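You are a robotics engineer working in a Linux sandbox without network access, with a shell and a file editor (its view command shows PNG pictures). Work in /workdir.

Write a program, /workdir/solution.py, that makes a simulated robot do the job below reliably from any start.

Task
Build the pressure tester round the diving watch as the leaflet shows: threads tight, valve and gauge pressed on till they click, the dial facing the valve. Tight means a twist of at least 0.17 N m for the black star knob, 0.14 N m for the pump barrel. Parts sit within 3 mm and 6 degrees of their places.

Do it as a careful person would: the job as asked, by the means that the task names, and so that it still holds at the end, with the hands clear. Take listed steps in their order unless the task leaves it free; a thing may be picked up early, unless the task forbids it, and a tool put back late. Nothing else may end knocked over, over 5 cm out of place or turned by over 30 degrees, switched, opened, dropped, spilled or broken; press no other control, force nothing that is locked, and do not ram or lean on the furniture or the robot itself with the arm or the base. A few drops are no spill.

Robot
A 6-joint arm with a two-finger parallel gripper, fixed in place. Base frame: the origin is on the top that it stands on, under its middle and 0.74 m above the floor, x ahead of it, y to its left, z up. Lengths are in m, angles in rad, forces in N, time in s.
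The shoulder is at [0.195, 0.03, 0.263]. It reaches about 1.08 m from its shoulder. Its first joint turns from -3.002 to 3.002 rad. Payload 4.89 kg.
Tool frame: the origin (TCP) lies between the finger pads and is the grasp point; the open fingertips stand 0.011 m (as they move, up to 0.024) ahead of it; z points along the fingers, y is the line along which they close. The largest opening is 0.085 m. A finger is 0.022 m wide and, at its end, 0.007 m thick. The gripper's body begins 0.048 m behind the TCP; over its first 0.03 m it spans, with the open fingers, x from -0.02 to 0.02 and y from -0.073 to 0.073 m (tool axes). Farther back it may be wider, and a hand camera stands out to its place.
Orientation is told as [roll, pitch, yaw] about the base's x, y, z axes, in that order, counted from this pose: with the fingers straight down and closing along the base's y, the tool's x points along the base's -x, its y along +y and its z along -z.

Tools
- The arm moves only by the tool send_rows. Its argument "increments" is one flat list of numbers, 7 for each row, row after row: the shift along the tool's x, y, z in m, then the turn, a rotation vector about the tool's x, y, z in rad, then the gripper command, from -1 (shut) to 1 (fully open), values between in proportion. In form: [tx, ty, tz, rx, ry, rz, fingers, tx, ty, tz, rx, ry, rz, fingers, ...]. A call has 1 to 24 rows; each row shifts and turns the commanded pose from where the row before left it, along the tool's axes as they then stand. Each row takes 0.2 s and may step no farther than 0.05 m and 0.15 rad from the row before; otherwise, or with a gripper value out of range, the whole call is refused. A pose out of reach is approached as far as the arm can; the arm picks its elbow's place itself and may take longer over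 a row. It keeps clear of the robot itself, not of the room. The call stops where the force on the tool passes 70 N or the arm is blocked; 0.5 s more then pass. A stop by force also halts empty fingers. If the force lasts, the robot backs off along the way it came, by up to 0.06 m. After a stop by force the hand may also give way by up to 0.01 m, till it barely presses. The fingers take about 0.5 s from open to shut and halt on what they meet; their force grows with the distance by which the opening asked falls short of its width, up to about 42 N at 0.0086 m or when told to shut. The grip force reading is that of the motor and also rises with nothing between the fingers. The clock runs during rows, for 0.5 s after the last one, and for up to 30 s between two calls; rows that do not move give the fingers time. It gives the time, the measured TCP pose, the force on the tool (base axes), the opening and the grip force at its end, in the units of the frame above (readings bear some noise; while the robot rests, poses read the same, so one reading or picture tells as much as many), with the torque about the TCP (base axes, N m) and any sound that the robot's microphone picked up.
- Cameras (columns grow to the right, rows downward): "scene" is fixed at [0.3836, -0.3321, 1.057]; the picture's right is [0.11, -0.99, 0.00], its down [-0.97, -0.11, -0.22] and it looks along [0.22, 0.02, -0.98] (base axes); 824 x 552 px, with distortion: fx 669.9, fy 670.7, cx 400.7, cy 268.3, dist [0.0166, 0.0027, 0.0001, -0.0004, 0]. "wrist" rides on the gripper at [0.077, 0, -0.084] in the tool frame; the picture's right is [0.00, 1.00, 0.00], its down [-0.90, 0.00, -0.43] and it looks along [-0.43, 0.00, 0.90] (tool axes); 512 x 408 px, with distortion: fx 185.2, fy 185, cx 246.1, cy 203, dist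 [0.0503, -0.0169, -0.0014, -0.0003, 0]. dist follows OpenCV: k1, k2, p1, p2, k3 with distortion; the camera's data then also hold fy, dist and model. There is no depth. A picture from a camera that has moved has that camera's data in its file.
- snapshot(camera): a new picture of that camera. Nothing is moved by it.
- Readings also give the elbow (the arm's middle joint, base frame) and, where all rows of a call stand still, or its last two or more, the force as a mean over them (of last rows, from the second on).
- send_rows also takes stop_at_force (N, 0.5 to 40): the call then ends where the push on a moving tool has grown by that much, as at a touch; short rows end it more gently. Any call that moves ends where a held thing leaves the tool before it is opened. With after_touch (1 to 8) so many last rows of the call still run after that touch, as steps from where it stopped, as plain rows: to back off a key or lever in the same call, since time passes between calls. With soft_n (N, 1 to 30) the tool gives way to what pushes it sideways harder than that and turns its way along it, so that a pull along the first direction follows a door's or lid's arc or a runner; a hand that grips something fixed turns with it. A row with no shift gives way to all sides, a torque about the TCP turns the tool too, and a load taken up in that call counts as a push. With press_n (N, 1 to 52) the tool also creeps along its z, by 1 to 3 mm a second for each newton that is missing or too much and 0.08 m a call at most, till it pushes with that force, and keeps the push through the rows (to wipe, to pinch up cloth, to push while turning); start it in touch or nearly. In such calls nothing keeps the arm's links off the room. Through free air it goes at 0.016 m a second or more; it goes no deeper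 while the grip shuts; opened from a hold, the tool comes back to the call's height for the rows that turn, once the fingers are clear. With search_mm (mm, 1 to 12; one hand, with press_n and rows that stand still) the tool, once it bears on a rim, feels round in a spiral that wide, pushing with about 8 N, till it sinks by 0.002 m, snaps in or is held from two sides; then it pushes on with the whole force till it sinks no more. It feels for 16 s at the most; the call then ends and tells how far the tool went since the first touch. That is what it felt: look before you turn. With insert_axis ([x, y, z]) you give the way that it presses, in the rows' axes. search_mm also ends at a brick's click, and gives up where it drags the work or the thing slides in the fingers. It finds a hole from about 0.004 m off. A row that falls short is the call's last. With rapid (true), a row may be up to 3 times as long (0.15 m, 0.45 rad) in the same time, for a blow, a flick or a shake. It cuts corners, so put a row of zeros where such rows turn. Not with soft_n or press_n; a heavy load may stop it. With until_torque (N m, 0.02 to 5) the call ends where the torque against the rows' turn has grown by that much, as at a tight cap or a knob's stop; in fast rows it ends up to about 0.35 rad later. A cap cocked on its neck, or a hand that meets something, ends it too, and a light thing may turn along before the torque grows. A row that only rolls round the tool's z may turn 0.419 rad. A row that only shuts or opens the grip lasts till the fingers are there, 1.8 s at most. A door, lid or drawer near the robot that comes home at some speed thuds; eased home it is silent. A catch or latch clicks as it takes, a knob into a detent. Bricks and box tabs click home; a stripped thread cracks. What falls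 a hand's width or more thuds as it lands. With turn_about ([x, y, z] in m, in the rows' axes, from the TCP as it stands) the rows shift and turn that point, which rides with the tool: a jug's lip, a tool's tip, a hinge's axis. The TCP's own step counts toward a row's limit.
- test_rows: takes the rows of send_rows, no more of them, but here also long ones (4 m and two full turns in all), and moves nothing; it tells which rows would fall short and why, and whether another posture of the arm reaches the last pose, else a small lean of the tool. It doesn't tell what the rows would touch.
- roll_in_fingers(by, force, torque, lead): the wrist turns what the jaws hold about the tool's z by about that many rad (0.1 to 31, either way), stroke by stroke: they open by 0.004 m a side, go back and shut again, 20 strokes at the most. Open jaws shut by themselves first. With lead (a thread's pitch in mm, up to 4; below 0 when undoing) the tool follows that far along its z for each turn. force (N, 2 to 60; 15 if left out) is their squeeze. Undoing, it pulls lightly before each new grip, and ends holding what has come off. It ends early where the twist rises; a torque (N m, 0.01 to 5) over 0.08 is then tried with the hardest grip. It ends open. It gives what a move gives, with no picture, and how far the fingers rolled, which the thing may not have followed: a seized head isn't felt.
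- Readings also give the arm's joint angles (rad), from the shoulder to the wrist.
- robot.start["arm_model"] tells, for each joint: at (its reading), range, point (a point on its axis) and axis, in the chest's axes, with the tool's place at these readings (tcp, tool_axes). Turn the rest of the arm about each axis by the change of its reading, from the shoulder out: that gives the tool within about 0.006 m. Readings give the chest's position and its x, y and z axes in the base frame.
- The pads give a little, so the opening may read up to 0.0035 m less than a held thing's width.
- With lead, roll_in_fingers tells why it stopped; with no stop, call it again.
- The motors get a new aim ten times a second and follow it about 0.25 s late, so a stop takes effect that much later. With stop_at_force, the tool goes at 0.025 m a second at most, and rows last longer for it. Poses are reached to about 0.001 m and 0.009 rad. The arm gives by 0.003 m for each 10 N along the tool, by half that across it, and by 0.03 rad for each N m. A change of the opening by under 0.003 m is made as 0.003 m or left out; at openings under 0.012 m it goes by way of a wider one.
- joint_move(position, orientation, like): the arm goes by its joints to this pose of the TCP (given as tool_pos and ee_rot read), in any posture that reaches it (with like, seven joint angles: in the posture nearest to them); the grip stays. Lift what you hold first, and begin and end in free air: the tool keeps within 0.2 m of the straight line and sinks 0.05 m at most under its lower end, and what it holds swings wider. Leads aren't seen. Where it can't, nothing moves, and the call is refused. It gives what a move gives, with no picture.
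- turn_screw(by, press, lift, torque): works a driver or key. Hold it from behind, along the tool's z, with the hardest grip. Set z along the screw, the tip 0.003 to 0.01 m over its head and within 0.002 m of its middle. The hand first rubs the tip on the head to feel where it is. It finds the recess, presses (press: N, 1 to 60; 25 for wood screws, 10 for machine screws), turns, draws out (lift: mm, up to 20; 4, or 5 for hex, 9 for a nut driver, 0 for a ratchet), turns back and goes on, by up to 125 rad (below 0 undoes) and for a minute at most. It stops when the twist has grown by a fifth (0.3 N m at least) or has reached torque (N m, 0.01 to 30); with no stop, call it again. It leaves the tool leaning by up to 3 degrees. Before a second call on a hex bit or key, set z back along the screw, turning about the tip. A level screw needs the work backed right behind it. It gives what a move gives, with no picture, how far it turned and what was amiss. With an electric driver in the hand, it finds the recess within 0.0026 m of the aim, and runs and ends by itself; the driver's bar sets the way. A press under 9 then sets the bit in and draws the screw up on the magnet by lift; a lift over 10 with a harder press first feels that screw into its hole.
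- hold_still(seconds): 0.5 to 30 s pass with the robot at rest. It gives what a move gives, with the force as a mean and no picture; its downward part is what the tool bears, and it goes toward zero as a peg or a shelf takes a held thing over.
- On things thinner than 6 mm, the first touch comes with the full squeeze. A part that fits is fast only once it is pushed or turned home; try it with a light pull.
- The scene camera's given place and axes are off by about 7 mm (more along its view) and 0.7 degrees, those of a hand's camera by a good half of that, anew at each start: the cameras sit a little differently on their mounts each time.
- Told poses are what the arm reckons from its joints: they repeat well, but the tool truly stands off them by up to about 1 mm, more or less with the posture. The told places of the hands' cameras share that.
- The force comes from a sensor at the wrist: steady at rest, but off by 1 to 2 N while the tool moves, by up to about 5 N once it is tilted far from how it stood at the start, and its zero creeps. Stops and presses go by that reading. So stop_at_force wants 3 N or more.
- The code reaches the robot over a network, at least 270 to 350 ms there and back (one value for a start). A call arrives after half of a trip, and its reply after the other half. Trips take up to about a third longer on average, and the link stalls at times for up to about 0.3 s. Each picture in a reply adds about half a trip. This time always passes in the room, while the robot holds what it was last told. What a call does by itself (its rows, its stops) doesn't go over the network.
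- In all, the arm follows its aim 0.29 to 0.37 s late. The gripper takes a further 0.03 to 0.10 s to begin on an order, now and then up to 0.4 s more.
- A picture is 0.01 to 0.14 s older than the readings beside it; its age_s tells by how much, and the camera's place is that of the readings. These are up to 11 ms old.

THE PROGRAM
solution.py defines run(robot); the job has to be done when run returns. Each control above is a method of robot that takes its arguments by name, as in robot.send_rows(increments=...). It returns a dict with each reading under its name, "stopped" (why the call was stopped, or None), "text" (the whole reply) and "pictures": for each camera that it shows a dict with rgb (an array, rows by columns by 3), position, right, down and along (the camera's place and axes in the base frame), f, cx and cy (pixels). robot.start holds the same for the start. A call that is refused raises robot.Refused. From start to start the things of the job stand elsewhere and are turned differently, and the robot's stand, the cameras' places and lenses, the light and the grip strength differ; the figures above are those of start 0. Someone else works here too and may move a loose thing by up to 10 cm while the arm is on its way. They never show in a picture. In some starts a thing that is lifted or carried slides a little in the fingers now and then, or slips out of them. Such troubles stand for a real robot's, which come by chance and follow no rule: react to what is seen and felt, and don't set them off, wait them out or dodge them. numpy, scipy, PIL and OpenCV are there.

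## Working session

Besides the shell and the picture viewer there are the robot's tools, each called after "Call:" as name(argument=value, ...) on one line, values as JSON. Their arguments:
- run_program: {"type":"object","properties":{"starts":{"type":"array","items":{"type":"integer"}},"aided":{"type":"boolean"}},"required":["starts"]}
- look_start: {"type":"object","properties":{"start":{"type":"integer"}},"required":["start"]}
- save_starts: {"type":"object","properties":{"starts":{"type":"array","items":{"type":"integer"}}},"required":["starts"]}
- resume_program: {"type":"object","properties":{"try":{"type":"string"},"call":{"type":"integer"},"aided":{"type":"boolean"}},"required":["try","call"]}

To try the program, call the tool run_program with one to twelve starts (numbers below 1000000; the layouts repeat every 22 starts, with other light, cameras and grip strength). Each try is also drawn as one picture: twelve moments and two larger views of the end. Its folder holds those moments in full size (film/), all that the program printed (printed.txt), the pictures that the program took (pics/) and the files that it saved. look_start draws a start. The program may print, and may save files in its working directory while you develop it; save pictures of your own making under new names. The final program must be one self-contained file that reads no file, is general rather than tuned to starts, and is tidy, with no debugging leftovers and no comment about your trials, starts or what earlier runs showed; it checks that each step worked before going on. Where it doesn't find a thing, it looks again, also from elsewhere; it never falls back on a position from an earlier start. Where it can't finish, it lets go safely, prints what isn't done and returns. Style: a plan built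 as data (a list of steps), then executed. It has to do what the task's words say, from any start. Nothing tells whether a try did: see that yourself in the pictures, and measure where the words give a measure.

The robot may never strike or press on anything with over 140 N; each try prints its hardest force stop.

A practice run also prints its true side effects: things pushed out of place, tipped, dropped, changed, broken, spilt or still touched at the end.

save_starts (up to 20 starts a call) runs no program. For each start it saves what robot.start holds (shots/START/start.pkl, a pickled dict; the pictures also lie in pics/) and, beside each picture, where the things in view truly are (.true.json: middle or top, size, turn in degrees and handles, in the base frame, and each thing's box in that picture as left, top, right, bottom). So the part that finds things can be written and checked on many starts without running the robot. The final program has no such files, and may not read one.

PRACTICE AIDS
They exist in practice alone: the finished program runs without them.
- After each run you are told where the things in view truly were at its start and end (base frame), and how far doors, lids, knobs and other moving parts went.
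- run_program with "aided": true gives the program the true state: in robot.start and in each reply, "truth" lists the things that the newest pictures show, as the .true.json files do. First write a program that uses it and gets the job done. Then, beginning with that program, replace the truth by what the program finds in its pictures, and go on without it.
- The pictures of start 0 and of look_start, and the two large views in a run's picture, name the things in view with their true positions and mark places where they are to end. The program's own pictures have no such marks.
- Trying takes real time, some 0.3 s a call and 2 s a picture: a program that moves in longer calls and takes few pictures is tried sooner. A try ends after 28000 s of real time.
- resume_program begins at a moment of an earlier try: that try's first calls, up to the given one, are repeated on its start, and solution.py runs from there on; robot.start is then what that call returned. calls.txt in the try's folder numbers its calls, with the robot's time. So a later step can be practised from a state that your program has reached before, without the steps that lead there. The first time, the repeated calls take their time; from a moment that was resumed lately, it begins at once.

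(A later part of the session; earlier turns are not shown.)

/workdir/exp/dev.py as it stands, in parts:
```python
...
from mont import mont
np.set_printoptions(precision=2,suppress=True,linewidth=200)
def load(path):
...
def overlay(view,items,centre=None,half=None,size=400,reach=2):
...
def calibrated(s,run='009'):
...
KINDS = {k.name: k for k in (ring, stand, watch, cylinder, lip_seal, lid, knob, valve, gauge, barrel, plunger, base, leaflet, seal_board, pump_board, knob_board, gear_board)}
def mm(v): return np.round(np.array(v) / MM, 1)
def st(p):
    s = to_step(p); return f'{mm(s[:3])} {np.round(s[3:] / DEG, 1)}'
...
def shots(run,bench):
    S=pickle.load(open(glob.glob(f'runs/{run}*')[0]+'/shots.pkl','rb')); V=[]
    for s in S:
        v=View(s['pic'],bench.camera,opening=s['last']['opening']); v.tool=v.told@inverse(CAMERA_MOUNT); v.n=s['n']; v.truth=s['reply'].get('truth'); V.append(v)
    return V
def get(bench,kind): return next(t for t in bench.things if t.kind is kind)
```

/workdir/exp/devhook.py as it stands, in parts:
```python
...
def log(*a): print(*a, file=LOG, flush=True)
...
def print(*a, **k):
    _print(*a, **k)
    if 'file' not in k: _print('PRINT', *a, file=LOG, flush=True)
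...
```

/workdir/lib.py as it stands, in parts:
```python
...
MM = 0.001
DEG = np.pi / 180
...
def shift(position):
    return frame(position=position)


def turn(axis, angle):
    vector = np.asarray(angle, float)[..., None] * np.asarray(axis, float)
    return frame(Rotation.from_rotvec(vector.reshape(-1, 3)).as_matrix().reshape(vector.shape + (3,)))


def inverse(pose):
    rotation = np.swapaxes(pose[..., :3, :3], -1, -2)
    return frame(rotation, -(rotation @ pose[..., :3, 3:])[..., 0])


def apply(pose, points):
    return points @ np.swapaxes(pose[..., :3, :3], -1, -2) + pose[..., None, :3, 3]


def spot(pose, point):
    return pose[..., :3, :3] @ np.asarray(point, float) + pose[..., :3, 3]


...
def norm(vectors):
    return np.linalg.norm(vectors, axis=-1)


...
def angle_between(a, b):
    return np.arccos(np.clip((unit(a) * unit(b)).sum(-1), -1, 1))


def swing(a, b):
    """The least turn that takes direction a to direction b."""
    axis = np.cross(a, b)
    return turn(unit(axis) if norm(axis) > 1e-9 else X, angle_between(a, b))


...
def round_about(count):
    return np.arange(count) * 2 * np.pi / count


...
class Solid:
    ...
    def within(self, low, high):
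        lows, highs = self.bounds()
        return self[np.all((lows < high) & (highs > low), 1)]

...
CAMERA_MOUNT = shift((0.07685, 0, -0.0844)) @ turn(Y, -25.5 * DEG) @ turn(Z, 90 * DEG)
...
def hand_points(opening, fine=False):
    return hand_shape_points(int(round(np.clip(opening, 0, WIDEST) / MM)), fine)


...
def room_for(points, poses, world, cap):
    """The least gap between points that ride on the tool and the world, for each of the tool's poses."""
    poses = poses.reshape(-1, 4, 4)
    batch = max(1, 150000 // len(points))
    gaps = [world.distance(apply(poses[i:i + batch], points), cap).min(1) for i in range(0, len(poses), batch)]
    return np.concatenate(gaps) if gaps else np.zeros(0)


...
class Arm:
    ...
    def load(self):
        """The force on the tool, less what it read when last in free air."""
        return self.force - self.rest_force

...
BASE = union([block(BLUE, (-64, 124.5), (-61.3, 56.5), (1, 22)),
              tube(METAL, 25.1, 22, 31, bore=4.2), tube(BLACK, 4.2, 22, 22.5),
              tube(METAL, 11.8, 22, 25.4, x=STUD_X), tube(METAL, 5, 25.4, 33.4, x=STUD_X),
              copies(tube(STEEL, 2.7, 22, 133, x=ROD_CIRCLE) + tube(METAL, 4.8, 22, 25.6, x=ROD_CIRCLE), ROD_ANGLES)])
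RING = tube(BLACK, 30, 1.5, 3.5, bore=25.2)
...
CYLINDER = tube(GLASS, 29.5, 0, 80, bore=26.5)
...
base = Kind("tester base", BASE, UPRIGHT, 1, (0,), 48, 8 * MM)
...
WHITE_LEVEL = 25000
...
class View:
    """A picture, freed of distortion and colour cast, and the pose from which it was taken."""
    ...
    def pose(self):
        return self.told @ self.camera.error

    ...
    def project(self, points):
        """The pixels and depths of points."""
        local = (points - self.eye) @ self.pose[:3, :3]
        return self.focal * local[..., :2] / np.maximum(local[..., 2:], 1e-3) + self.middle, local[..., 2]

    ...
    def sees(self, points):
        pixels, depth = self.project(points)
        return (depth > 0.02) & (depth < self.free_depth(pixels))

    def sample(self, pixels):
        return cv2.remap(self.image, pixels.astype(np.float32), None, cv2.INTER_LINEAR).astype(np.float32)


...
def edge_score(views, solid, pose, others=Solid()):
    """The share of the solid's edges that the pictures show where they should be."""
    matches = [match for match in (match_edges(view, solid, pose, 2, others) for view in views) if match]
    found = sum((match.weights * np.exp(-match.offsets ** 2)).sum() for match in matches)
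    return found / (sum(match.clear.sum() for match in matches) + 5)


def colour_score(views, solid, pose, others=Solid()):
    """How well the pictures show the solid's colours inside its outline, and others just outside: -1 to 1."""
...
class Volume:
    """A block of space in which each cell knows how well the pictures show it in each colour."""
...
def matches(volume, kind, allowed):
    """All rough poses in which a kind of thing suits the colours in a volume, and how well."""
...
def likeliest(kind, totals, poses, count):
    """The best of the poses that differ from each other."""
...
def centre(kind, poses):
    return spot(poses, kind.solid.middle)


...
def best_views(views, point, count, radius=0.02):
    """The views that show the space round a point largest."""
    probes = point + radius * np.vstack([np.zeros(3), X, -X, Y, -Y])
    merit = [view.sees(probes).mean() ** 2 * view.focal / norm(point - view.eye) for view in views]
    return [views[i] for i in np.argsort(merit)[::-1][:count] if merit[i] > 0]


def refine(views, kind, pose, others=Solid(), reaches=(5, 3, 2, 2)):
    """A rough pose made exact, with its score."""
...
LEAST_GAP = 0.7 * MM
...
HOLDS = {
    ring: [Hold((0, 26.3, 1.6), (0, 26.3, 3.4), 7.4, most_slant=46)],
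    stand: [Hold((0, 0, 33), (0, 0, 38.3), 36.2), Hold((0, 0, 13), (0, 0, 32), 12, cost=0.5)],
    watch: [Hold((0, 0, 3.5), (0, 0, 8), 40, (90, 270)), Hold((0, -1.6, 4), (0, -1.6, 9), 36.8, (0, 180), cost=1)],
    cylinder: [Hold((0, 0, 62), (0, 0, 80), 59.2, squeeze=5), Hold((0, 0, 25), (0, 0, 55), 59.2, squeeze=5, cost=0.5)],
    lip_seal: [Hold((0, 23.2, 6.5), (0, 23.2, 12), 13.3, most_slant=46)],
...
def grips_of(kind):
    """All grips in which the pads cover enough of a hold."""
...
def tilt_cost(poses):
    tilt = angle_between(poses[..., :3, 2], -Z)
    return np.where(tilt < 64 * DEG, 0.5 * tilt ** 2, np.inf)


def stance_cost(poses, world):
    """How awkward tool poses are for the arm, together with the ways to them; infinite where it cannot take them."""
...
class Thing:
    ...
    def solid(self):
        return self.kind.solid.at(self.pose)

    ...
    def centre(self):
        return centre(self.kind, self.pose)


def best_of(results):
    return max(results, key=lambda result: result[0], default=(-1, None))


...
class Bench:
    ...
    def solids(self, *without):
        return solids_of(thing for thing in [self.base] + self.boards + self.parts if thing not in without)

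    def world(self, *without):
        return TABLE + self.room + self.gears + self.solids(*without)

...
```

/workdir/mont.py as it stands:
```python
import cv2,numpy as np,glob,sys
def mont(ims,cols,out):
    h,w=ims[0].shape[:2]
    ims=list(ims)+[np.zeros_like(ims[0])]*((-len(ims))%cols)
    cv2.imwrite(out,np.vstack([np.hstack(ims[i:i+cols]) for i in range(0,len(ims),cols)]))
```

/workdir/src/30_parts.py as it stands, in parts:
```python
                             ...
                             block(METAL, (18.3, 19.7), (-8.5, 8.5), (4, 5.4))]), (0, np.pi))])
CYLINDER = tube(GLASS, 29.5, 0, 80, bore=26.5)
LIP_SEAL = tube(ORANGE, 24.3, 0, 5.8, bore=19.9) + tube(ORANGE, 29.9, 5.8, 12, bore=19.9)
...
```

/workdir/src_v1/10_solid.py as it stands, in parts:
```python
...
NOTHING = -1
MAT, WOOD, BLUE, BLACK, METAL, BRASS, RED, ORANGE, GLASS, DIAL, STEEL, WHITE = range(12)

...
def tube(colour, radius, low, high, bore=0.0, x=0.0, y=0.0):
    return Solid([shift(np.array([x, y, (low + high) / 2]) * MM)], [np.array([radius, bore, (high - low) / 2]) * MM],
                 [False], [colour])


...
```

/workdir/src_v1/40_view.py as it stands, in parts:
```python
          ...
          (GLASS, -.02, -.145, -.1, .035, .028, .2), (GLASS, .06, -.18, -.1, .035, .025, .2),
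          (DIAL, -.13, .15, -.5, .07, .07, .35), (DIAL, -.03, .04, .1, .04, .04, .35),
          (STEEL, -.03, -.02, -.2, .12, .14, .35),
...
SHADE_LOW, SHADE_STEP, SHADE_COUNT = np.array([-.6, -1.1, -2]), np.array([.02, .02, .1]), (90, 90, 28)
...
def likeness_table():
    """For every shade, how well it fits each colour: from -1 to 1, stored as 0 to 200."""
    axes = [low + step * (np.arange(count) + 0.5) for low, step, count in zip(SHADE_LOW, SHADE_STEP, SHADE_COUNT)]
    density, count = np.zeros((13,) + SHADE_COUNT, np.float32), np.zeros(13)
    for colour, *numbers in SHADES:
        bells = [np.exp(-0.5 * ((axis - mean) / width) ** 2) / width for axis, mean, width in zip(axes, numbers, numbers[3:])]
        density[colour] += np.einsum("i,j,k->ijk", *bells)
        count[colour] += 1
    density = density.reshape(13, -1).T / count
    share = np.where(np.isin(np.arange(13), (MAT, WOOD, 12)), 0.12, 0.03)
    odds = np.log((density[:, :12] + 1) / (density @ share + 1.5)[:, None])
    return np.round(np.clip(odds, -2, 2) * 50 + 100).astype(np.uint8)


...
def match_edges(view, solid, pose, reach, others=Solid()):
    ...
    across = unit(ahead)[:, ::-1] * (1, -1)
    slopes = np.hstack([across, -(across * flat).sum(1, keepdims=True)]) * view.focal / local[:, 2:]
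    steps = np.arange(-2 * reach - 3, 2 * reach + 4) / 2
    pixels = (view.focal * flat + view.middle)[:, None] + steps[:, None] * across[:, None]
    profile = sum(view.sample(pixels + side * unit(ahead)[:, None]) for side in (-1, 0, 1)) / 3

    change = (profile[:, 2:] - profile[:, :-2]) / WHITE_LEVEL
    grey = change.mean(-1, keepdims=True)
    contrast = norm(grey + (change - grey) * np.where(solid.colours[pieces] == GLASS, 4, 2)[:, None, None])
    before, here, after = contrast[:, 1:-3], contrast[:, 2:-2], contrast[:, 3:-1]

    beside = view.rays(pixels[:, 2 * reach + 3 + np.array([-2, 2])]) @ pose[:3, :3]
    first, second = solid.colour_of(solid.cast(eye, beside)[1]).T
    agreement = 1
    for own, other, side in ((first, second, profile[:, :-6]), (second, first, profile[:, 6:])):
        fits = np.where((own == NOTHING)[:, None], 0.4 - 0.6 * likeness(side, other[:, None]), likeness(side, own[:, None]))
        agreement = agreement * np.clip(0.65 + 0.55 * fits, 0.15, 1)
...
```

Call:
run_program(starts=[11,14,17], aided=true)

```text
start 11: the program ran to its end; ended at 382 s after 166 calls; force stops 0; side effects: none; picture: runs/017_start11/film.png
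truly, at the start (base frame, m): tester base middle [0.237, -0.48, 0.067], turned -90.0 degrees; black seal ring middle [0.232, -0.159, 0.019], turned -94.0 degrees; watch stand middle [0.233, -0.265, 0.028], turned 130.0 degrees; diving watch middle [0.36, -0.291, 0.015], turned 142.0 degrees; clear cylinder middle [0.394, -0.136, 0.048], turned 97.0 degrees; orange lip seal middle [0.048, -0.395, 0.006], turned 92.0 degrees; chamber lid middle [0.424, -0.775, 0.022], turned 65.0 degrees; pump plunger middle [0.387, -0.575, 0.045], turned 89.0 degrees; black star knob middle [0.123, -0.5, 0.008], turned -80.0 degrees; black star knob middle [0.394, -0.494, 0.016], turned 144.0 degrees; black star knob middle [0.44, -0.424, 0.008], turned 75.0 degrees; pressure gauge middle [0.215, -0.736, 0.018], turned 163.0 degrees; red bleed valve middle [0.338, -0.805, 0.015], turned 43.0 degrees; pump barrel middle [0.087, -0.649, 0.017], turned -128.0 degrees; pressure tester leaflet middle [0.581, -0.48, 0.133], turned -90.0 degrees; seal board middle [0.323, -0.22, 0.01], turned -94.0 degrees
truly, at the end (base frame, m): tester base middle [0.237, -0.48, 0.067], turned -90.0 degrees; black seal ring middle [0.232, -0.159, 0.019], turned -94.0 degrees; watch stand middle [0.233, -0.265, 0.028], turned 130.0 degrees; clear cylinder middle [0.239, -0.45, 0.062], turned 127.0 degrees; orange lip seal middle [0.048, -0.395, 0.006], turned 92.0 degrees; chamber lid middle [0.251, -0.45, 0.119], turned -90.0 degrees; pump plunger middle [0.387, -0.575, 0.045], turned 89.0 degrees; black star knob middle [0.123, -0.5, 0.008], turned -80.0 degrees; black star knob middle [0.44, -0.424, 0.008], turned 75.0 degrees; pressure gauge middle [0.215, -0.736, 0.018], turned 163.0 degrees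; red bleed valve middle [0.338, -0.805, 0.015], turned 46.0 degrees; pump barrel middle [0.087, -0.649, 0.017], turned -128.0 degrees; escape wheel middle [0.352, -0.898, 0.029], turned -90.0 degrees; fourth wheel middle [0.288, -0.898, 0.029], turned -90.0 degrees; ratchet wheel middle [0.412, -0.898, 0.014], turned -90.0 degrees; pump board middle [0.256, -0.715, 0.022], turned -88.0 degrees
press the valve on: no grip on the red bleed valve was found
press the valve on: no grip on the red bleed valve was found
press the valve on: no grip on the red bleed valve was found
press the valve on: no grip on the red bleed valve was found
press the valve on: no grip on the red bleed valve was found

start 14: the program ran to its end; ended at 275 s after 115 calls; force stops 0; side effects: none; picture: runs/017_start14/film.png
truly, at the start (base frame, m): tester base middle [0.237, -0.48, 0.067], turned -90.0 degrees; black seal ring middle [0.222, -0.21, 0.019], turned -90.0 degrees; watch stand middle [0.119, -0.497, 0.02], turned -34.0 degrees; diving watch middle [0.338, -0.184, 0.015], turned -36.0 degrees; clear cylinder middle [0.413, -0.363, 0.048], turned -43.0 degrees; orange lip seal middle [0.083, -0.374, 0.006], turned -99.0 degrees; chamber lid middle [0.245, -0.704, 0.034], turned 59.0 degrees; pump plunger middle [0.368, -0.77, 0.053], turned 118.0 degrees; black star knob middle [0.449, -0.51, 0.008], turned 102.0 degrees; black star knob middle [0.455, -0.441, 0.008], turned 86.0 degrees; black star knob middle [0.079, -0.645, 0.008], turned 17.0 degrees; pressure gauge middle [0.485, -0.786, 0.01], turned -103.0 degrees; red bleed valve middle [0.425, -0.723, 0.015], turned -173.0 degrees; pump barrel middle [0.35, -0.47, 0.016], turned -171.0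 degrees; pump board middle [0.305, -0.704, 0.022], turned -90.0 degrees; knob board middle [0.39, -0.48, 0.004], turned -94.0 degrees
truly, at the end (base frame, m): tester base middle [0.237, -0.48, 0.067], turned -90.0 degrees; black seal ring middle [0.24, -0.45, 0.025], turned 42.0 degrees; watch stand middle [0.119, -0.497, 0.02], turned -34.0 degrees; diving watch middle [0.338, -0.184, 0.015], turned -36.0 degrees; clear cylinder middle [0.413, -0.363, 0.048], turned -43.0 degrees; orange lip seal middle [0.083, -0.374, 0.006], turned -99.0 degrees; chamber lid middle [0.245, -0.704, 0.034], turned 59.0 degrees; pump plunger middle [0.368, -0.77, 0.053], turned 118.0 degrees; black star knob middle [0.449, -0.51, 0.008], turned 102.0 degrees; black star knob middle [0.455, -0.441, 0.008], turned 86.0 degrees; black star knob middle [0.079, -0.645, 0.008], turned 17.0 degrees; pressure gauge middle [0.485, -0.786, 0.01], turned -103.0 degrees; red bleed valve middle [0.425, -0.723, 0.015], turned -173.0 degrees; pump barrel middle [0.35, -0.47, 0.016], turned -171.0 degrees; knob board middle [0.39, -0.48, 0.004], turned -94.0 degrees; seal board middle [0.317, -0.265, 0.01], turned -90.0 degrees
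lay the black ring round the boss: no room for the hand
lay the black ring round the boss: no grip on the black seal ring was found
lay the black ring round the boss: no grip on the black seal ring was found
lay the black ring round the boss: no grip on the black seal ring was found
lay the black ring round the boss: no grip on the black seal ring was found

start 17: the program ran to its end; ended at 1762 s after 708 calls; force stops 0; side effects: none; picture: runs/017_start17/film.png
truly, at the start (base frame, m): tester base middle [0.507, -0.172, 0.067], turned -45.0 degrees; black seal ring middle [0.226, -0.026, 0.019], turned -55.0 degrees; watch stand middle [0.449, -0.307, 0.02], turned -84.0 degrees; diving watch middle [0.404, 0.067, 0.015], turned 169.0 degrees; clear cylinder middle [0.432, -0.019, 0.048], turned -75.0 degrees; orange lip seal middle [0.322, -0.272, 0.006], turned 81.0 degrees; chamber lid middle [0.632, -0.434, 0.022], turned 158.0 degrees; pump plunger middle [0.657, -0.047, 0.045], turned 12.0 degrees; black star knob middle [0.548, 0.039, 0.008], turned -137.0 degrees; black star knob middle [0.62, -0.011, 0.008], turned -131.0 degrees; black star knob middle [0.872, -0.187, 0.008], turned -174.0 degrees; pressure gauge middle [0.754, -0.397, 0.015], turned -170.0 degrees; red bleed valve middle [0.722, -0.089, 0.007], turned -164.0 degrees; pump barrel middle [0.639, -0.127, 0.019], turned -62.0 degrees; pump board middle [0.713, -0.282, 0.022], turned -45.0 degrees
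truly, at the end (base frame, m): tester base middle [0.507, -0.172, 0.067], turned -45.0 degrees; black seal ring middle [0.226, -0.026, 0.019], turned -55.0 degrees; watch stand middle [0.449, -0.307, 0.02], turned -84.0 degrees; diving watch middle [0.404, 0.067, 0.015], turned 169.0 degrees; clear cylinder middle [0.432, -0.019, 0.048], turned -75.0 degrees; orange lip seal middle [0.322, -0.272, 0.006], turned 81.0 degrees; chamber lid middle [0.632, -0.434, 0.022], turned 158.0 degrees; pump plunger middle [0.657, -0.047, 0.045], turned 12.0 degrees; black star knob middle [0.548, 0.039, 0.008], turned -137.0 degrees; black star knob middle [0.62, -0.011, 0.008], turned -131.0 degrees; black star knob middle [0.872, -0.187, 0.008], turned -174.0 degrees; pressure gauge middle [0.754, -0.397, 0.015], turned -170.0 degrees; red bleed valve middle [0.722, -0.089, 0.007], turned -164.0 degrees; pump barrel middle [0.639, -0.127, 0.019], turned -62.0 degrees
set the cylinder on the black ring: the clear cylinder was not found
set the cylinder on the black ring: the clear cylinder was not found
set the cylinder on the black ring: the clear cylinder was not found
set the cylinder on the black ring: the clear cylinder was not found
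set the cylinder on the black ring: the clear cylinder was not found
```

```bash
cd /workdir; echo "--- 11"; ./lq 017_start11 | head -45; echo "--- 14"; ./lq 017_start14 | head -30; echo '--- 17'; ./lq 017_start17 330 | head -8; ls runs/017_start17/pics | wc -l; ls runs/017_start17/pics | head -4
```

```text
--- 11
===== 0 find the tester and its parts call 0 t 0.0
SURVEY leaflet 0.58 boards [0.72, 0.77, 0.77, 0.67] mount [-0.6  1.1 -0.9] [-0.1 -0.2  0.3]  ring:70/1 stand:86/1 watch:71/1 cylinder:56/1 seal:77/1 lid:63/2 knob:81/0 knob:78/1 knob:77/1 valve:75/1 g
===== 1 set the cylinder on the black ring call 42 t 77.4
located cylinder 0.5 [ 395.  -135.9   48.5] err [1.  0.1 0.5] tilt 0.2 true 0
plan 0.5 lean 7 hold 0 at [ 1.6  0.  83.4] cost 0.00 open 75.2 75.2 tilts [7, 8]
reached 0.46 [-0.3 -0.1  0.5] [0.  0.5 0.2]
in hand [-1.   0.3 -0. ] [0.1 0.  0. ] [0.48 0.55]
in hand [-0.9  0.3  0. ] [0.  0.1 0. ] [0.36 0.38]
in hand [-1.   0.3 -0. ] [0.  0.1 0. ] [0.09 0.09]
inserted 0.2 [ 0.  -0.5  1.4]
pushed 12 [ 241.2 -450.3  105.6] [2.4 1.  8.4] 0
inspected -0.03 [0.2 0.2] 0.1 err [1.  0.1 0.2] tilt 0.1 true 0
===== 2 lower the lid over the rods call 82 t 189.6
located lid 0.66 [ 424.9 -774.8   21.8] err [ 0.9  0.2 -0.2] tilt 7.1 true 7
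plan 1.2 lean 0 hold 0 at [ 0.   0.  34.6] cost 0.00 open 40.0 40.0 tilts [7, 0]
reached 0.66 [-0.4 -0.5  0.1] [-0.2  0.1  0.1]
in hand [0.  0.1 0.1] [-0.1  0.  -0.1] [0.63 0.65]
in hand [0.  0.  0.1] [-0.1  0.  -0. ] [0.63 0.64]
in hand [0. 0. 0.] [-0.1  0.  -0. ] [0.64 0.65]
inserted -1.1 [4.4 0.9 2.8]
pushed 12 [ 240.4 -449.9  136.1] [1.2 0.2 7.6] 0
inspected 0.67 [ 0.5 -0.5] 0.3 err [ 0.7 -0.2 -0.5] tilt 0.3 true 0
===== 3 press the valve on call 125 t 278.9
located valve 0.7 [ 338.1 -804.7   15.9] err [0.1 0.3 0.9] tilt 85.9 true 86
plan 0.1 None
plan 0.2 None
plan 0.1 None
plan 0.1 None
plan 0.1 None
plan 0.1 None
plan 0.1 None
plan 0.1 None
plan 0.1 None
plan 0.1 None
plan 0.2 None
plan 0.1 None
plan 0.1 None
PRINT press the valve on: no grip on the red bleed valve was found
located valve 0.76 [ 338.1 -804.9   15.5] err [0.1 0.1 0.5] tilt 89.2 true 86
plan 0.1 None
plan 0.1 None
plan 0.1 None
plan 0.1 None
plan 0.1 None
plan 0.2 None
--- 14
===== 0 find the tester and its parts call 0 t 0.0
SURVEY leaflet 0.6 boards [0.71, 0.77, 0.68, 0.67] mount [-0.4  3.3  5. ] [ 0.1 -0.1 -0.2]  ring:77/1 stand:88/1 watch:71/1 cylinder:0/1 seal:77/1 lid:63/2 knob:80/1 knob:74/1 knob:72/1 valve:65/2 gau
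===== 1 lay the black ring round the boss call 46 t 114.5
located ring 0.71 [ 221.8 -209.5   18.7] err [-0.2  0.5 -0.3] tilt 0.9 true 0
plan 2.1 lean -7 hold 0 at [-0.1 26.3 25.9] cost 0.52 open 23.4 23.4 tilts [8, 8]
reached 0.64 [-0.1 -0.1 -0.7] [ 0.3 -0.3  0.2]
in hand [ 0.1 -0.7  0.1] [ 1.   5.2 -0.1] [0.38 0.7 ]
in hand [-0.  -1.3  0.8] [-0.1  6.1  0. ] [0.56 0.63]
in hand [-0.  -1.3  0.8] [-0.1  6.1  0. ] [0.38 0.39]
inserted 11.6 [-0.2 -0.1  0.9]
  SHIFTED black seal ring 10 tilt 2 -> 0 z 0.025
inspected 0.65 [0.4 1.2] 5.5 err [-1.5  0.6  0.7] tilt 5.5 true 0
PRINT lay the black ring round the boss: no room for the hand
located ring 0.54 [ 238.8 -449.2   25. ] err [-1.2  0.8 -0. ] tilt 3.5 true 0
plan 0.1 None
plan 0.1 None
plan 0.1 None
plan 0.1 None
plan 0.1 None
plan 0.1 None
plan 0.1 None
plan 0.1 None
plan 0.1 None
plan 0.1 None
plan 0.1 None
plan 0.1 None
plan 0.1 None
PRINT lay the black ring round the boss: no grip on the black seal ring was found
located ring 0.55 [ 238.8 -449.1   25. ] err [-1.2  0.9 -0. ] tilt 3.7 true 0
plan 0.1 None
--- 17
===== 0 find the tester and its parts call 0 t 0.0
SURVEY leaflet 0.61 boards [0.68, 0.78, 0.71, 0.69] mount [-0.1  1.5 11.2] [-0.   0.1  0.1]  ring:77/1 stand:84/1 watch:72/0 cylinder:MISSING seal:75/1 lid:66/0 knob:75/2 knob:72/1 knob:69/2 valve:70/1 gauge:75/1 barrel:80/1 plunger:54/4
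===== 1 set the cylinder on the black ring call 56 t 142.7
SURVEY leaflet 0.61 boards [0.7, 0.74, 0.65, 0.76] mount [-0.8  1.2 12.3] [0.1 0.2 0.1]  ring:76/1 stand:79/1 watch:66/1 cylinder:MISSING seal:78/1 lid:67/2 knob:77/1 knob:76/1 knob:71/0 valve:60/1 gauge:78/2 barrel:83/1 plunger:57/3
SURVEY leaflet 0.61 boards [0.71, 0.76, 0.61, 0.77] mount [-0.2  1.6 12.3] [0. 0. 0.]  ring:83/2 stand:84/2 watch:73/3 cylinder:MISSING seal:78/1 lid:69/2 knob:79/2 knob:73/1 knob:72/2 valve:75/1 gauge:75/2 barrel:82/1 plunger:55/2
SURVEY leaflet 0.61 boards [0.67, 0.76, 0.71, 0.74] mount [-0.1  1.3 11.5] [-0.   0.1  0.1]  ring:73/1 stand:78/1 watch:68/1 cylinder:MISSING seal:76/1 lid:66/1 knob:75/1 knob:71/2 knob:60/1 valve:80/1 gauge:74/1 barrel:81/1 plunger:54/3
PRINT set the cylinder on the black ring: the clear cylinder was not found
SURVEY leaflet 0.61 boards [0.68, 0.78, 0.68, 0.74] mount [-0.3  2.2 11.6] [0.1 0.1 0.1]  ring:74/1 stand:73/0 watch:64/1 cylinder:MISSING seal:73/1 lid:68/1 knob:75/1 knob:74/1 knob:67/1 valve:79/1 gauge:76/1 barrel:75/1 plunger:56/2
688
000_scene.json
000_scene.png
000_wrist.json
000_wrist.png
```

```bash
cd /workdir && cat >> exp/dev.py <<'E'

import lib, os
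class Spy:
    pass
def job_of(run, number):
    class Loader(pickle.Unpickler):
        def persistent_load(self, p):
            return getattr(lib, p[1]) if p[0] == 'cls' else KINDS[p[1]] if p[0] == 'kind' else None if p[0] == 'robot' else HOLDS[KINDS[p[1]]][p[2]]
    return Loader(open(f'runs/{run}/job_{number}.pkl', 'rb')).load()[1]
def views(run, camera, first=0, last=None):
    S = pickle.load(open(f'runs/{run}/shots.pkl', 'rb'))
    files = sorted((f for f in glob.glob(f'runs/{run}/pics/*.png') if not os.path.basename(f).startswith('000_')), key=lambda f: int(os.path.basename(f).split('_')[0]))[-len(S):]
    V = []
    for i, (s, f) in list(enumerate(zip(S, files)))[first:last]:
        if s['cam'] != 'wrist': continue
        v = View(dict(s['pic'], rgb=cv2.imread(f)[..., ::-1]), camera, opening=s['opening']); v.tool = v.told @ inverse(CAMERA_MOUNT); v.n = s['n']; v.i = i; v.truth = s['truth']; V.append(v)
    return V
def truths(V):
    TT = {}
    for v in V:
        for n in KINDS:
            x = [t for t in v.truth or [] if t['name'] == n]
            if x and len(x) >= len(TT.get(n, [])): TT[n] = x
    return TT
E
cat > exp/t23.py <<'E'
from dev import *
ims=[]
for run in ('017_start17','017_start14','017_start11'):
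    b=job_of(run,1).bench; V=views(run,b.camera,0,21); c=np.array(truths(V)['clear cylinder'][0]['centre']); p=shift(c-Z*0.04)
    vs=best_views(V,c,5); q,p2=refine(vs[:4],cylinder,p,b.solids(*b.parts)); print(run,q,edge_score(vs,CYLINDER,p2),colour_score(vs,CYLINDER,p2),st(inverse(p)@p2))
    for v in vs: ims.append(overlay(v,[],c,0.075,260))
    for v in vs[:0]: ims.append(overlay(v,[(CYLINDER,p2)],c,0.075,260))
    vol=Volume(V,shift(c*(1,1,0)),(-.12,-.12,.002),(.12,.12,.115),0.004)
    T,P=matches(vol,cylinder,None); best=likeliest(cylinder,T,P,6)
    for x in best: print('   ',mm(centre(cylinder,x)-c),round(angle_between(x[:3,2],Z)/DEG),round(T[np.argmin(norm((P-x).reshape(len(P),-1)))],2),round(refine(vs[:4],cylinder,x)[0],2))
    up=P[:,2,2]>0.99; i=np.argmin(norm(centre(cylinder,P)-c)+~up); print('  at truth',T[i])
mont(ims,5,'v/a.png')
E
rm -f v/a.png; python3 exp/t23.py
```

```text
017_start17 0.4235098514435327 0.34670031997280754 0.5594916267580603 [ 0.2 -0.   0.9] [ 0.5  0.5 -0. ]
    [ 0.  0. 14.] 0 0.29 0.29
    [-4.   4.  -1.7] 15 0.25 0.27
    [ 8.   8.  -9.2] 75 0.23 0.14
    [-8.  12.  -9.2] 75 0.22 0.16
    [ 0.  -8.  -1.2] 75 0.22 0.17
    [ -4.  -12.   -1.7] 15 0.21 0.2
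  at truth 0.20932777777777778
017_start14 0.5342274500036097 0.38268873563776706 0.6534349667382386 [-0.3  0.3 -0.2] [-0.  0. -0.]
    [ 4.   0.  -1.7] 15 0.44 0.41
    [  4.    0.  -18.5] 90 0.36 0.22
    [ 0.  -4.  -9.2] 75 0.34 0.23
    [  4.   12.  -18.5] 90 0.33 0.26
    [  4.   -4.  -18.5] 90 0.33 0.25
    [  4.  -12.   -9.2] 75 0.33 0.21
  at truth 0.32187777777777793
017_start11 0.5800466066434358 0.4005323350395613 0.7413663084009652 [1.5 0.6 0.4] [ 0.1 -0.4  0. ]
    [ 4.   8.  -1.7] 15 0.51 0.52
    [-4.  -4.   6.3] 15 0.47 0.55
    [ 4.   4.  -9.2] 75 0.45 0.18
    [ 8.   8.  -9.2] 75 0.44 0.29
    [ 0.  -4.  12.8] 75 0.44 0.15
    [0.  0.  3.5] 90 0.43 0.24
  at truth 0.38072222222222185
```

View /workdir/v/a.png

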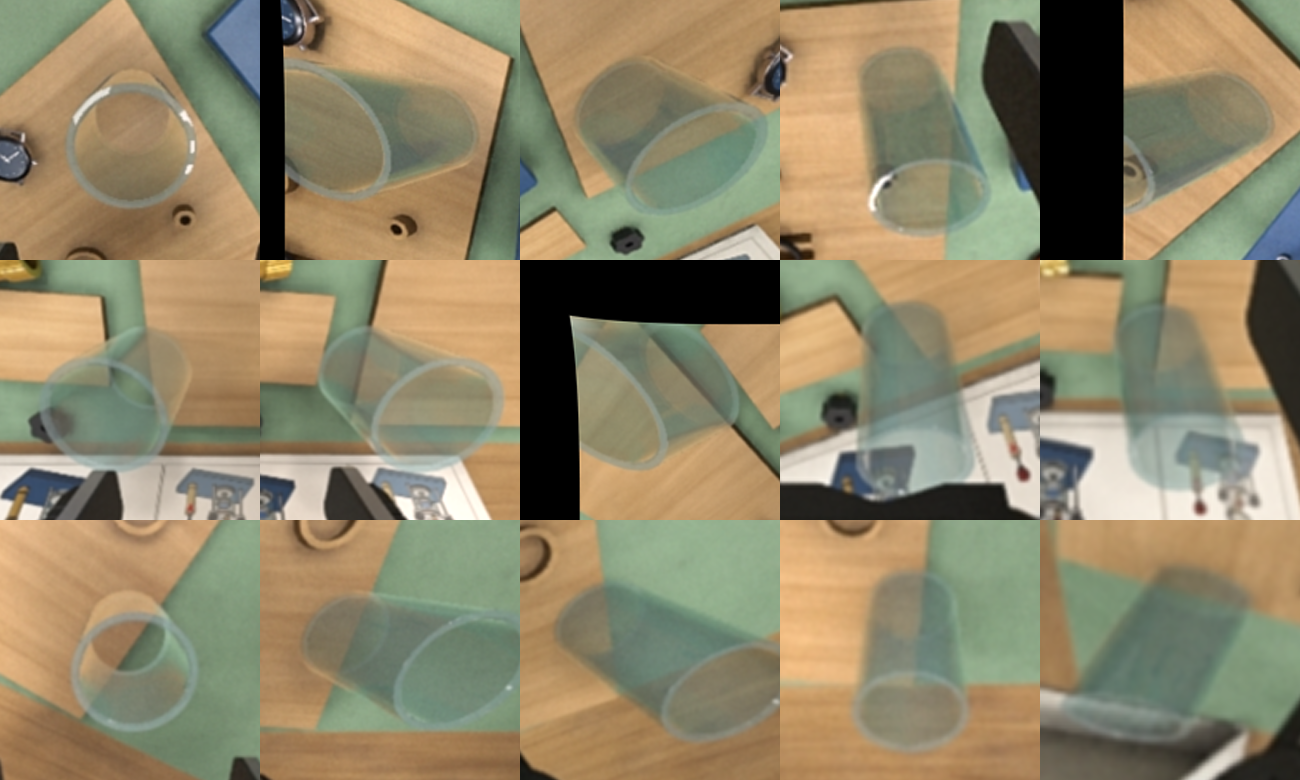

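```bash
cd /workdir && cat > exp/t24.py <<'E'
from dev import *
def shades(s):
    l=np.log(s/WHITE_LEVEL+0.15); return np.stack([l[...,0]-l[...,1],l[...,2]-l[...,1],l.mean(-1)],-1)
data=[]
for s in range(11):
    d=calibrated(s); data.append((s,d['V'],d['T']['clear cylinder']))
for run in ('017_start17','017_start14','017_start11'):
    b=job_of(run,1).bench; V=views(run,b.camera,0,21); data.append((run,V,truths(V)['clear cylinder'][0]))
out={}; R=[]; W=[]
for s,V,t in data:
    c=np.array(t['centre']); vs=best_views(V,c,4)
    ups=[Z] if t['tilt']<2 else (turn(Z,round_about(12))@turn(Y,t['tilt']*DEG))[:,:3,2]
    q,p=best_of(refine(vs,cylinder,shift(c)@swing(Z,u)@shift(-Z*0.04),reaches=(3,2,2)) for u in ups); out[s]=p
    r=[];w=[]
    for v in vs:
        P=apply(p,np.array([(0.028*np.cos(a),0.028*np.sin(a),0.08) for a in round_about(60)])); P=P[v.sees(P)]
        if len(P): r.append(shades(v.sample(v.project(P)[0][None])[0]))
    r=np.concatenate(r); R.append(r); print(s,t['tilt'],round(q,2),np.percentile(r,[15,50,85],axis=0).T.ravel().round(2))
pickle.dump(out,open('exp/cyl.pkl','wb'))
R=np.concatenate(R)
crit=(cv2.TERM_CRITERIA_EPS+cv2.TERM_CRITERIA_MAX_ITER,50,1e-4)
_,lab,cen=cv2.kmeans((R*[1,1,.15]).astype(np.float32),4,None,crit,5,cv2.KMEANS_PP_CENTERS)
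for k in range(4): print(np.mean(lab==k).round(2),R[lab[:,0]==k].mean(0).round(3),R[lab[:,0]==k].std(0).round(3))
E
python3 - <<'E'
import re
s=open('/workdir/exp/dev.py').read().replace('precision=2','precision=3'); open('/workdir/exp/dev.py','w').write(s)
E
python3 exp/t24.py
```

```text
0 12 0.63 [-0.15 -0.14 -0.12 -0.12 -0.09 -0.07 -0.05 -0.02  0.03]
1 16 0.64 [-0.04  0.07  0.1  -0.17 -0.14 -0.08 -0.11 -0.06  0.05]
2 8 0.51 [-0.14 -0.07  0.05 -0.16 -0.11 -0.07 -0.09  0.01  0.09]
3 14 0.41 [-0.08 -0.04 -0.01 -0.08 -0.04 -0.01 -0.05  0.08  0.24]
4 0 0.44 [-0.14 -0.01  0.06 -0.16 -0.12 -0.08 -0.02  0.04  0.13]
5 0 0.6 [-0.06  0.07  0.1  -0.19 -0.14 -0.1  -0.1  -0.04  0.02]
6 0 0.59 [-0.16 -0.15 -0.05 -0.12 -0.11 -0.07 -0.05  0.01  0.08]
7 0 0.45 [-0.14 -0.05  0.04 -0.13 -0.11 -0.1  -0.05 -0.01  0.05]
8 0 0.52 [-0.13 -0.03  0.06 -0.16 -0.11 -0.1  -0.07  0.01  0.1 ]
9 0 0.56 [-0.13 -0.02  0.07 -0.17 -0.12 -0.08 -0.07  0.    0.09]
10 0 0.7 [-0.15 -0.01  0.08 -0.17 -0.11 -0.08 -0.04  0.01  0.05]
017_start17 0 0.42 [-0.15  0.    0.03 -0.13 -0.11 -0.08 -0.05  0.01  0.12]
017_start14 0 0.54 [-0.1  -0.04  0.03 -0.13 -0.07 -0.03 -0.01  0.07  0.14]
017_start11 0 0.58 [-0.13 -0.05  0.07 -0.15 -0.09 -0.07 -0.06  0.01  0.05]
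0.15 [-0.054 -0.041  0.075] [0.028 0.027 0.161]
0.35 [-0.135 -0.096  0.011] [0.02  0.019 0.057]
0.28 [ 0.07  -0.156  0.013] [0.024 0.022 0.067]
0.23 [-0.011 -0.105 -0.008] [0.03  0.02  0.089]
```

```bash
cd /workdir && python3 - <<'E'
def sub(f,a,b,n=1):
    s=open(f).read(); assert s.count(a)>=1,(f,a); open(f,'w').write(s.replace(a,b,n))
sub('src/10_solid.py','GLASS, DIAL, STEEL, WHITE = range(12)','GLASS, RIM, DIAL, STEEL, WHITE = COLOURS = range(13)')
f='src/40_view.py'
sub(f,'''          (DIAL, -.13''','''          (RIM, -.135, -.096, 0, .025, .022, .15), (RIM, -.054, -.04, .1, .035, .03, .2),
          (RIM, -.01, -.105, 0, .035, .022, .15), (RIM, .07, -.155, 0, .028, .022, .15),
          (DIAL, -.13''')
sub(f,'np.zeros((13,) + SHADE_COUNT, np.float32), np.zeros(13)','np.zeros((len(COLOURS) + 1,) + SHADE_COUNT, np.float32), np.zeros(len(COLOURS) + 1)')
sub(f,'''    density = density.reshape(13, -1).T / count
    share = np.where(np.isin(np.arange(13), (MAT, WOOD, 12)), 0.12, 0.03)
    odds = np.log((density[:, :12] + 1)''','''    density = density.reshape(len(count), -1).T / count
    share = np.full(len(count), 0.03)
    share[[MAT, WOOD, NOTHING, RIM]] = 0.12, 0.12, 0.12, 0
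    odds = np.log((density[:, :-1] + 1)''')
sub(f,'np.where(solid.colours[pieces] == GLASS, 4, 2)','np.where(np.isin(solid.colours[pieces], (GLASS, RIM)), 4, 2)')
sub('src/30_parts.py','CYLINDER = tube(GLASS, 29.5, 0, 80, bore=26.5)','CYLINDER = tube(GLASS, 29.5, 0, 79.5, bore=26.5) + tube(RIM, 29.5, 79.5, 80, bore=26.5)')
E
python3 build.py; cat > exp/t25.py <<'E'
from dev import *
data=[]; TR=pickle.load(open('exp/cyl.pkl','rb'))
for s in range(11):
    d=calibrated(s); data.append((s,d['V'],d['T']['clear cylinder']))
for run in ('017_start17','017_start14','017_start11'):
    b=job_of(run,1).bench; V=views(run,b.camera,0,21); data.append((run,V,truths(V)['clear cylinder'][0]))
for s,V,t in data:
    c=np.array(t['centre']); vs=best_views(V,c,4); p=TR[s]
    q,p=refine(vs,cylinder,p,reaches=(2,2)); o=f"{s} {t['tilt']} true {q:.2f} e{edge_score(vs,CYLINDER,p):.2f} |"
    vol=Volume(V,shift(c*(1,1,0)),(-.12,-.12,.002),(.12,.12,.115),0.004)
    T,P=matches(vol,cylinder,lambda P,f:np.full(len(P),f<20)); up=P[:,2,2]>0.9
    for x in likeliest(cylinder,T[up],P[up],2)+likeliest(cylinder,T[P[:,2,2]>0.99],P[P[:,2,2]>0.99],1):
        o+=f'  {norm(centre(cylinder,x)-c)/MM:.0f}/{angle_between(x[:3,2],p[:3,2])/DEG:.0f}:'
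        for reaches in ((5,3,2,2),(10,7,5,3,2,2)):
            q,y=refine(vs,cylinder,x,reaches=reaches); o+=f' {q*100:.0f}[{norm(centre(cylinder,y)-c)/MM:.0f}/{angle_between(y[:3,2],p[:3,2])/DEG:.0f}]'
    print(o)
E
python3 exp/t25.py
```

```text
0 12 true 0.64 e0.44 |  4/3: 64[1/0] 64[1/0]  12/13: 64[1/0] 64[1/0]  8/13: 64[1/0] 64[1/0]
1 16 true 0.60 e0.42 |  0/1: 60[1/0] 60[1/0]  17/11: 60[1/0] 60[1/0]  4/16: 56[1/4] 60[1/0]
2 8 true 0.51 e0.49 |  7/8: 51[1/0] 51[1/0]  10/8: 51[1/0] 51[1/0]  7/8: 51[1/0] 51[1/0]
3 14 true 0.40 e0.35 |  4/9: 40[2/0] 40[2/0]  12/19: 20[11/19] 25[9/14]  17/14: 16[15/13] 26[19/7]
4 0 true 0.49 e0.40 |  0/1: 48[1/0] 48[1/0]  16/1: 21[14/8] 48[1/0]  0/1: 48[1/0] 48[1/0]
5 0 true 0.61 e0.41 |  2/16: 58[2/2] 60[2/0]  16/15: 60[2/1] 60[2/0]  0/1: 60[2/0] 60[2/0]
6 0 true 0.62 e0.42 |  0/0: 61[1/0] 61[1/0]  16/0: 61[1/0] 61[1/0]  0/0: 61[1/0] 61[1/0]
7 0 true 0.50 e0.39 |  0/0: 50[1/0] 50[1/0]  24/0: 19[22/2] 20[21/7]  0/0: 50[1/0] 50[1/0]
8 0 true 0.56 e0.43 |  0/0: 56[0/0] 56[0/0]  18/15: 24[15/18] 27[9/19]  0/0: 56[0/0] 56[0/0]
9 0 true 0.56 e0.40 |  2/15: 52[2/2] 56[1/0]  18/16: 26[15/25] 31[5/37]  6/1: 56[1/0] 56[1/0]
10 0 true 0.72 e0.55 |  0/0: 71[1/0] 72[1/0]  16/15: 71[1/0] 72[1/0]  0/0: 71[1/0] 72[1/0]
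017_start17 0 true 0.46 e0.38 |  0/1: 46[1/0] 46[1/0]  16/1: 24[12/2] 46[1/0]  0/1: 46[1/0] 46[1/0]
017_start14 0 true 0.57 e0.45 |  2/15: 39[1/7] 57[0/0]  17/15: 23[12/19] 29[15/22]  0/0: 57[0/0] 57[0/0]
017_start11 0 true 0.59 e0.40 |  9/15: 37[7/12] 59[1/0]  8/15: 46[4/7] 59[1/0]  0/0: 59[1/0] 59[1/0]
```

```bash
cd /workdir && cat > exp/t26.py <<'E'
from dev import *
b=job_of('017_start14',99).bench; V=views('017_start14',b.camera,20,45); ims=[]
home=b.base.pose@shift(Z*0.022)
import re
L=open('runs/017_start14/log.txt').read().split('inspected')[0]; last=int(re.findall(r'snap (\d+)',L)[-1])
vs=[v for v in V if last-1<=v.i<=last+2]
for v in vs: ims.append(overlay(v,[],spot(home,Z*0.01),0.05,330))
for v in vs: ims.append(overlay(v,[(RING,home),(BASE[1:3],b.base.pose)],spot(home,Z*0.01),0.05,330))
mont(ims,4,'v/a.png')
E
rm -f v/a.png; python3 exp/t26.py
```

```text
(no output)
```

View /workdir/v/a.png

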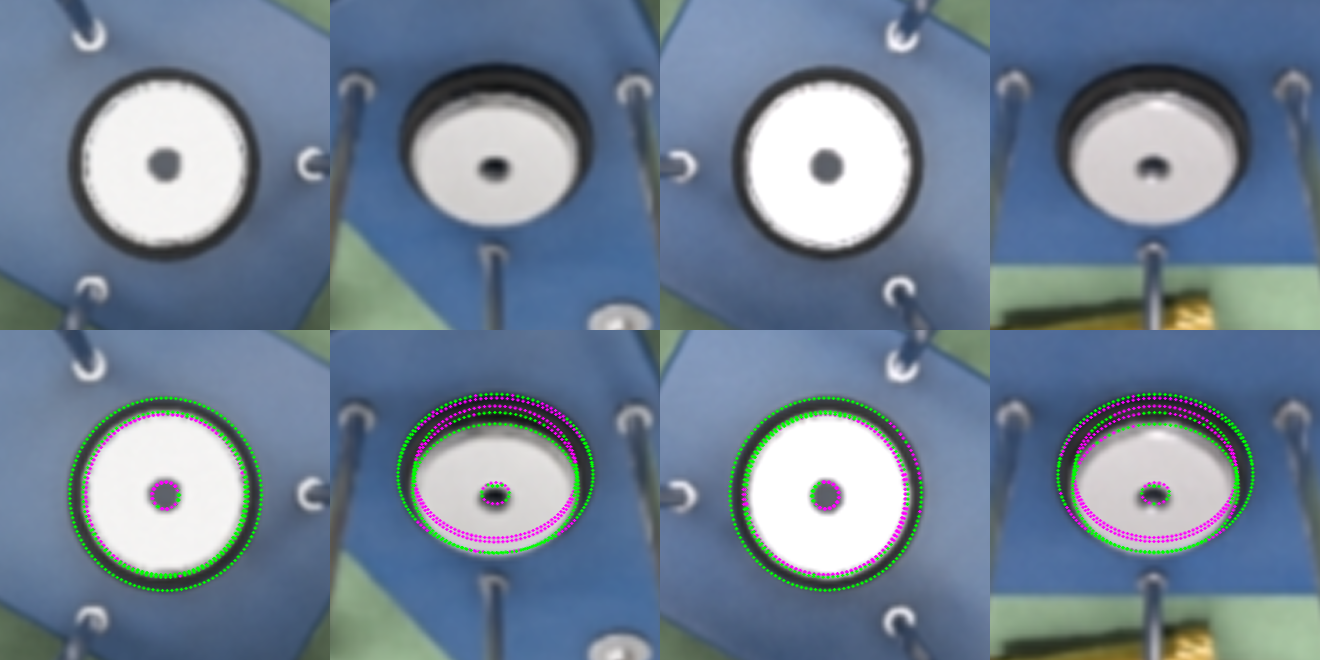

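```bash
cd /workdir && cat > exp/t27.py <<'E'
from dev import *
b=job_of('017_start11',99).bench; t=next(p for p in b.parts if p.kind is valve); W=b.world(t); print(st(t.pose),mm(t.centre))
print('near',[ (int(c),mm(p[:3,3]-t.centre),mm(s)) for c,p,s in zip(*(lambda n:(n.colours,n.poses,n.sizes))(W.within(t.centre-0.05,t.centre+0.05)))])
G=grips_of(valve); print(len(G))
from collections import Counter; C=Counter()
for g in G:
    P=t.pose@g.turns@g.pose; P=P[np.isfinite(tilt_cost(P))]
    if not len(P): continue
    r=room_for(hand_points(g.width,True),P,W,0.005); s=stance_cost(P,W)
    for p,x,y in zip(P,r,s):
        C[(round(g.lean/DEG),'ok' if x>LEAST_GAP and np.isfinite(y) else 'stance' if x>LEAST_GAP else 'gap')]+=1
print(sorted((k,v) for k,v in C.items() if k[1]!='gap'))
E
python3 exp/t27.py
```

```text
[ 332.2 -793.6   16. ] [ 89.3 -53.4  89.5] [ 338.  -804.5   16.1]
near [(0, array([-338. ,  804.5,  -41.1]), array([2000., 2000.,   25.])), (1, array([-81.2,  89.1, -12. ]), array([ 96. , 139.7,   4. ])), (1, array([17.1, 46.5,  9.9]), array([11. ,  8.5, 18. ]))]
1396
[((-135, 'ok'), 8), ((-128, 'ok'), 8), ((-120, 'ok'), 14), ((-112, 'ok'), 20), ((-105, 'ok'), 26), ((-98, 'ok'), 31), ((-90, 'ok'), 28), ((-82, 'ok'), 37), ((-82, 'stance'), 8), ((-75, 'stance'), 43), ((-68, 'stance'), 44), ((-60, 'stance'), 35), ((-52, 'stance'), 20), ((-45, 'stance'), 1), ((45, 'stance'), 3), ((52, 'stance'), 9), ((60, 'stance'), 35), ((68, 'stance'), 44), ((75, 'stance'), 43), ((82, 'ok'), 37), ((82, 'stance'), 8), ((90, 'ok'), 28), ((98, 'ok'), 31), ((105, 'ok'), 26), ((112, 'ok'), 20), ((120, 'ok'), 14), ((128, 'ok'), 8), ((135, 'ok'), 4), ((135, 'stance'), 4), ((142, 'stance'), 3)]
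```

```bash
cd /workdir && cat > exp/t28.py <<'E'
from dev import *
import re
def shades(s):
    l=np.log(s/WHITE_LEVEL+0.15); return np.stack([l[...,0]-l[...,1],l[...,2]-l[...,1],l.mean(-1)],-1)
run='017_start11'; b=job_of(run,2).bench
L=open(f'runs/{run}/log.txt').read().split('inspected')[0]; last=int(re.findall(r'snap (\d+)',L)[-1])
V=views(run,b.camera,last-3,last+1); p=b.base.pose@shift(Z*0.022); ims=[]; R=[]; W=[]
for v in V: ims.append(overlay(v,[],spot(p,Z*0.04),0.08,330))
for v in V[2:]:
    P=apply(p,np.array([(0.028*np.cos(a),0.028*np.sin(a),0.08) for a in round_about(90)])); P=P[v.sees(P)]; R.append(shades(v.sample(v.project(P)[0][None])[0]))
    P=apply(p,np.array([(0.028*np.cos(a),0.028*np.sin(a),z) for a in round_about(40) for z in np.arange(0.005,0.075,0.005)])); P=P[v.sees(P)]; W.append(shades(v.sample(v.project(P)[0][None])[0]))
crit=(cv2.TERM_CRITERIA_EPS+cv2.TERM_CRITERIA_MAX_ITER,50,1e-4)
for R in (np.concatenate(R),np.concatenate(W)):
    _,lab,cen=cv2.kmeans((R*[1,1,.15]).astype(np.float32),4,None,crit,5,cv2.KMEANS_PP_CENTERS)
    for k in range(4): print(np.mean(lab==k).round(2),R[lab[:,0]==k].mean(0).round(3),R[lab[:,0]==k].std(0).round(3))
    print()
mont(ims,4,'v/a.png')
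E
rm -f v/a.png; python3 exp/t28.py
```

```text
0.35 [-0.14  -0.082  0.014] [0.019 0.023 0.048]
0.36 [-0.108  0.073 -0.07 ] [0.014 0.019 0.032]
0.09 [-0.007 -0.084 -0.047] [0.03  0.019 0.066]
0.2 [-0.088  0.016  0.03 ] [0.017 0.011 0.074]

0.3 [-0.217  0.202 -0.286] [0.027 0.03  0.052]
0.34 [-0.094  0.046 -0.157] [0.026 0.028 0.134]
0.07 [-0.178 -0.07  -0.166] [0.04  0.037 0.082]
0.29 [-0.157  0.096 -0.205] [0.027 0.037 0.127]
```

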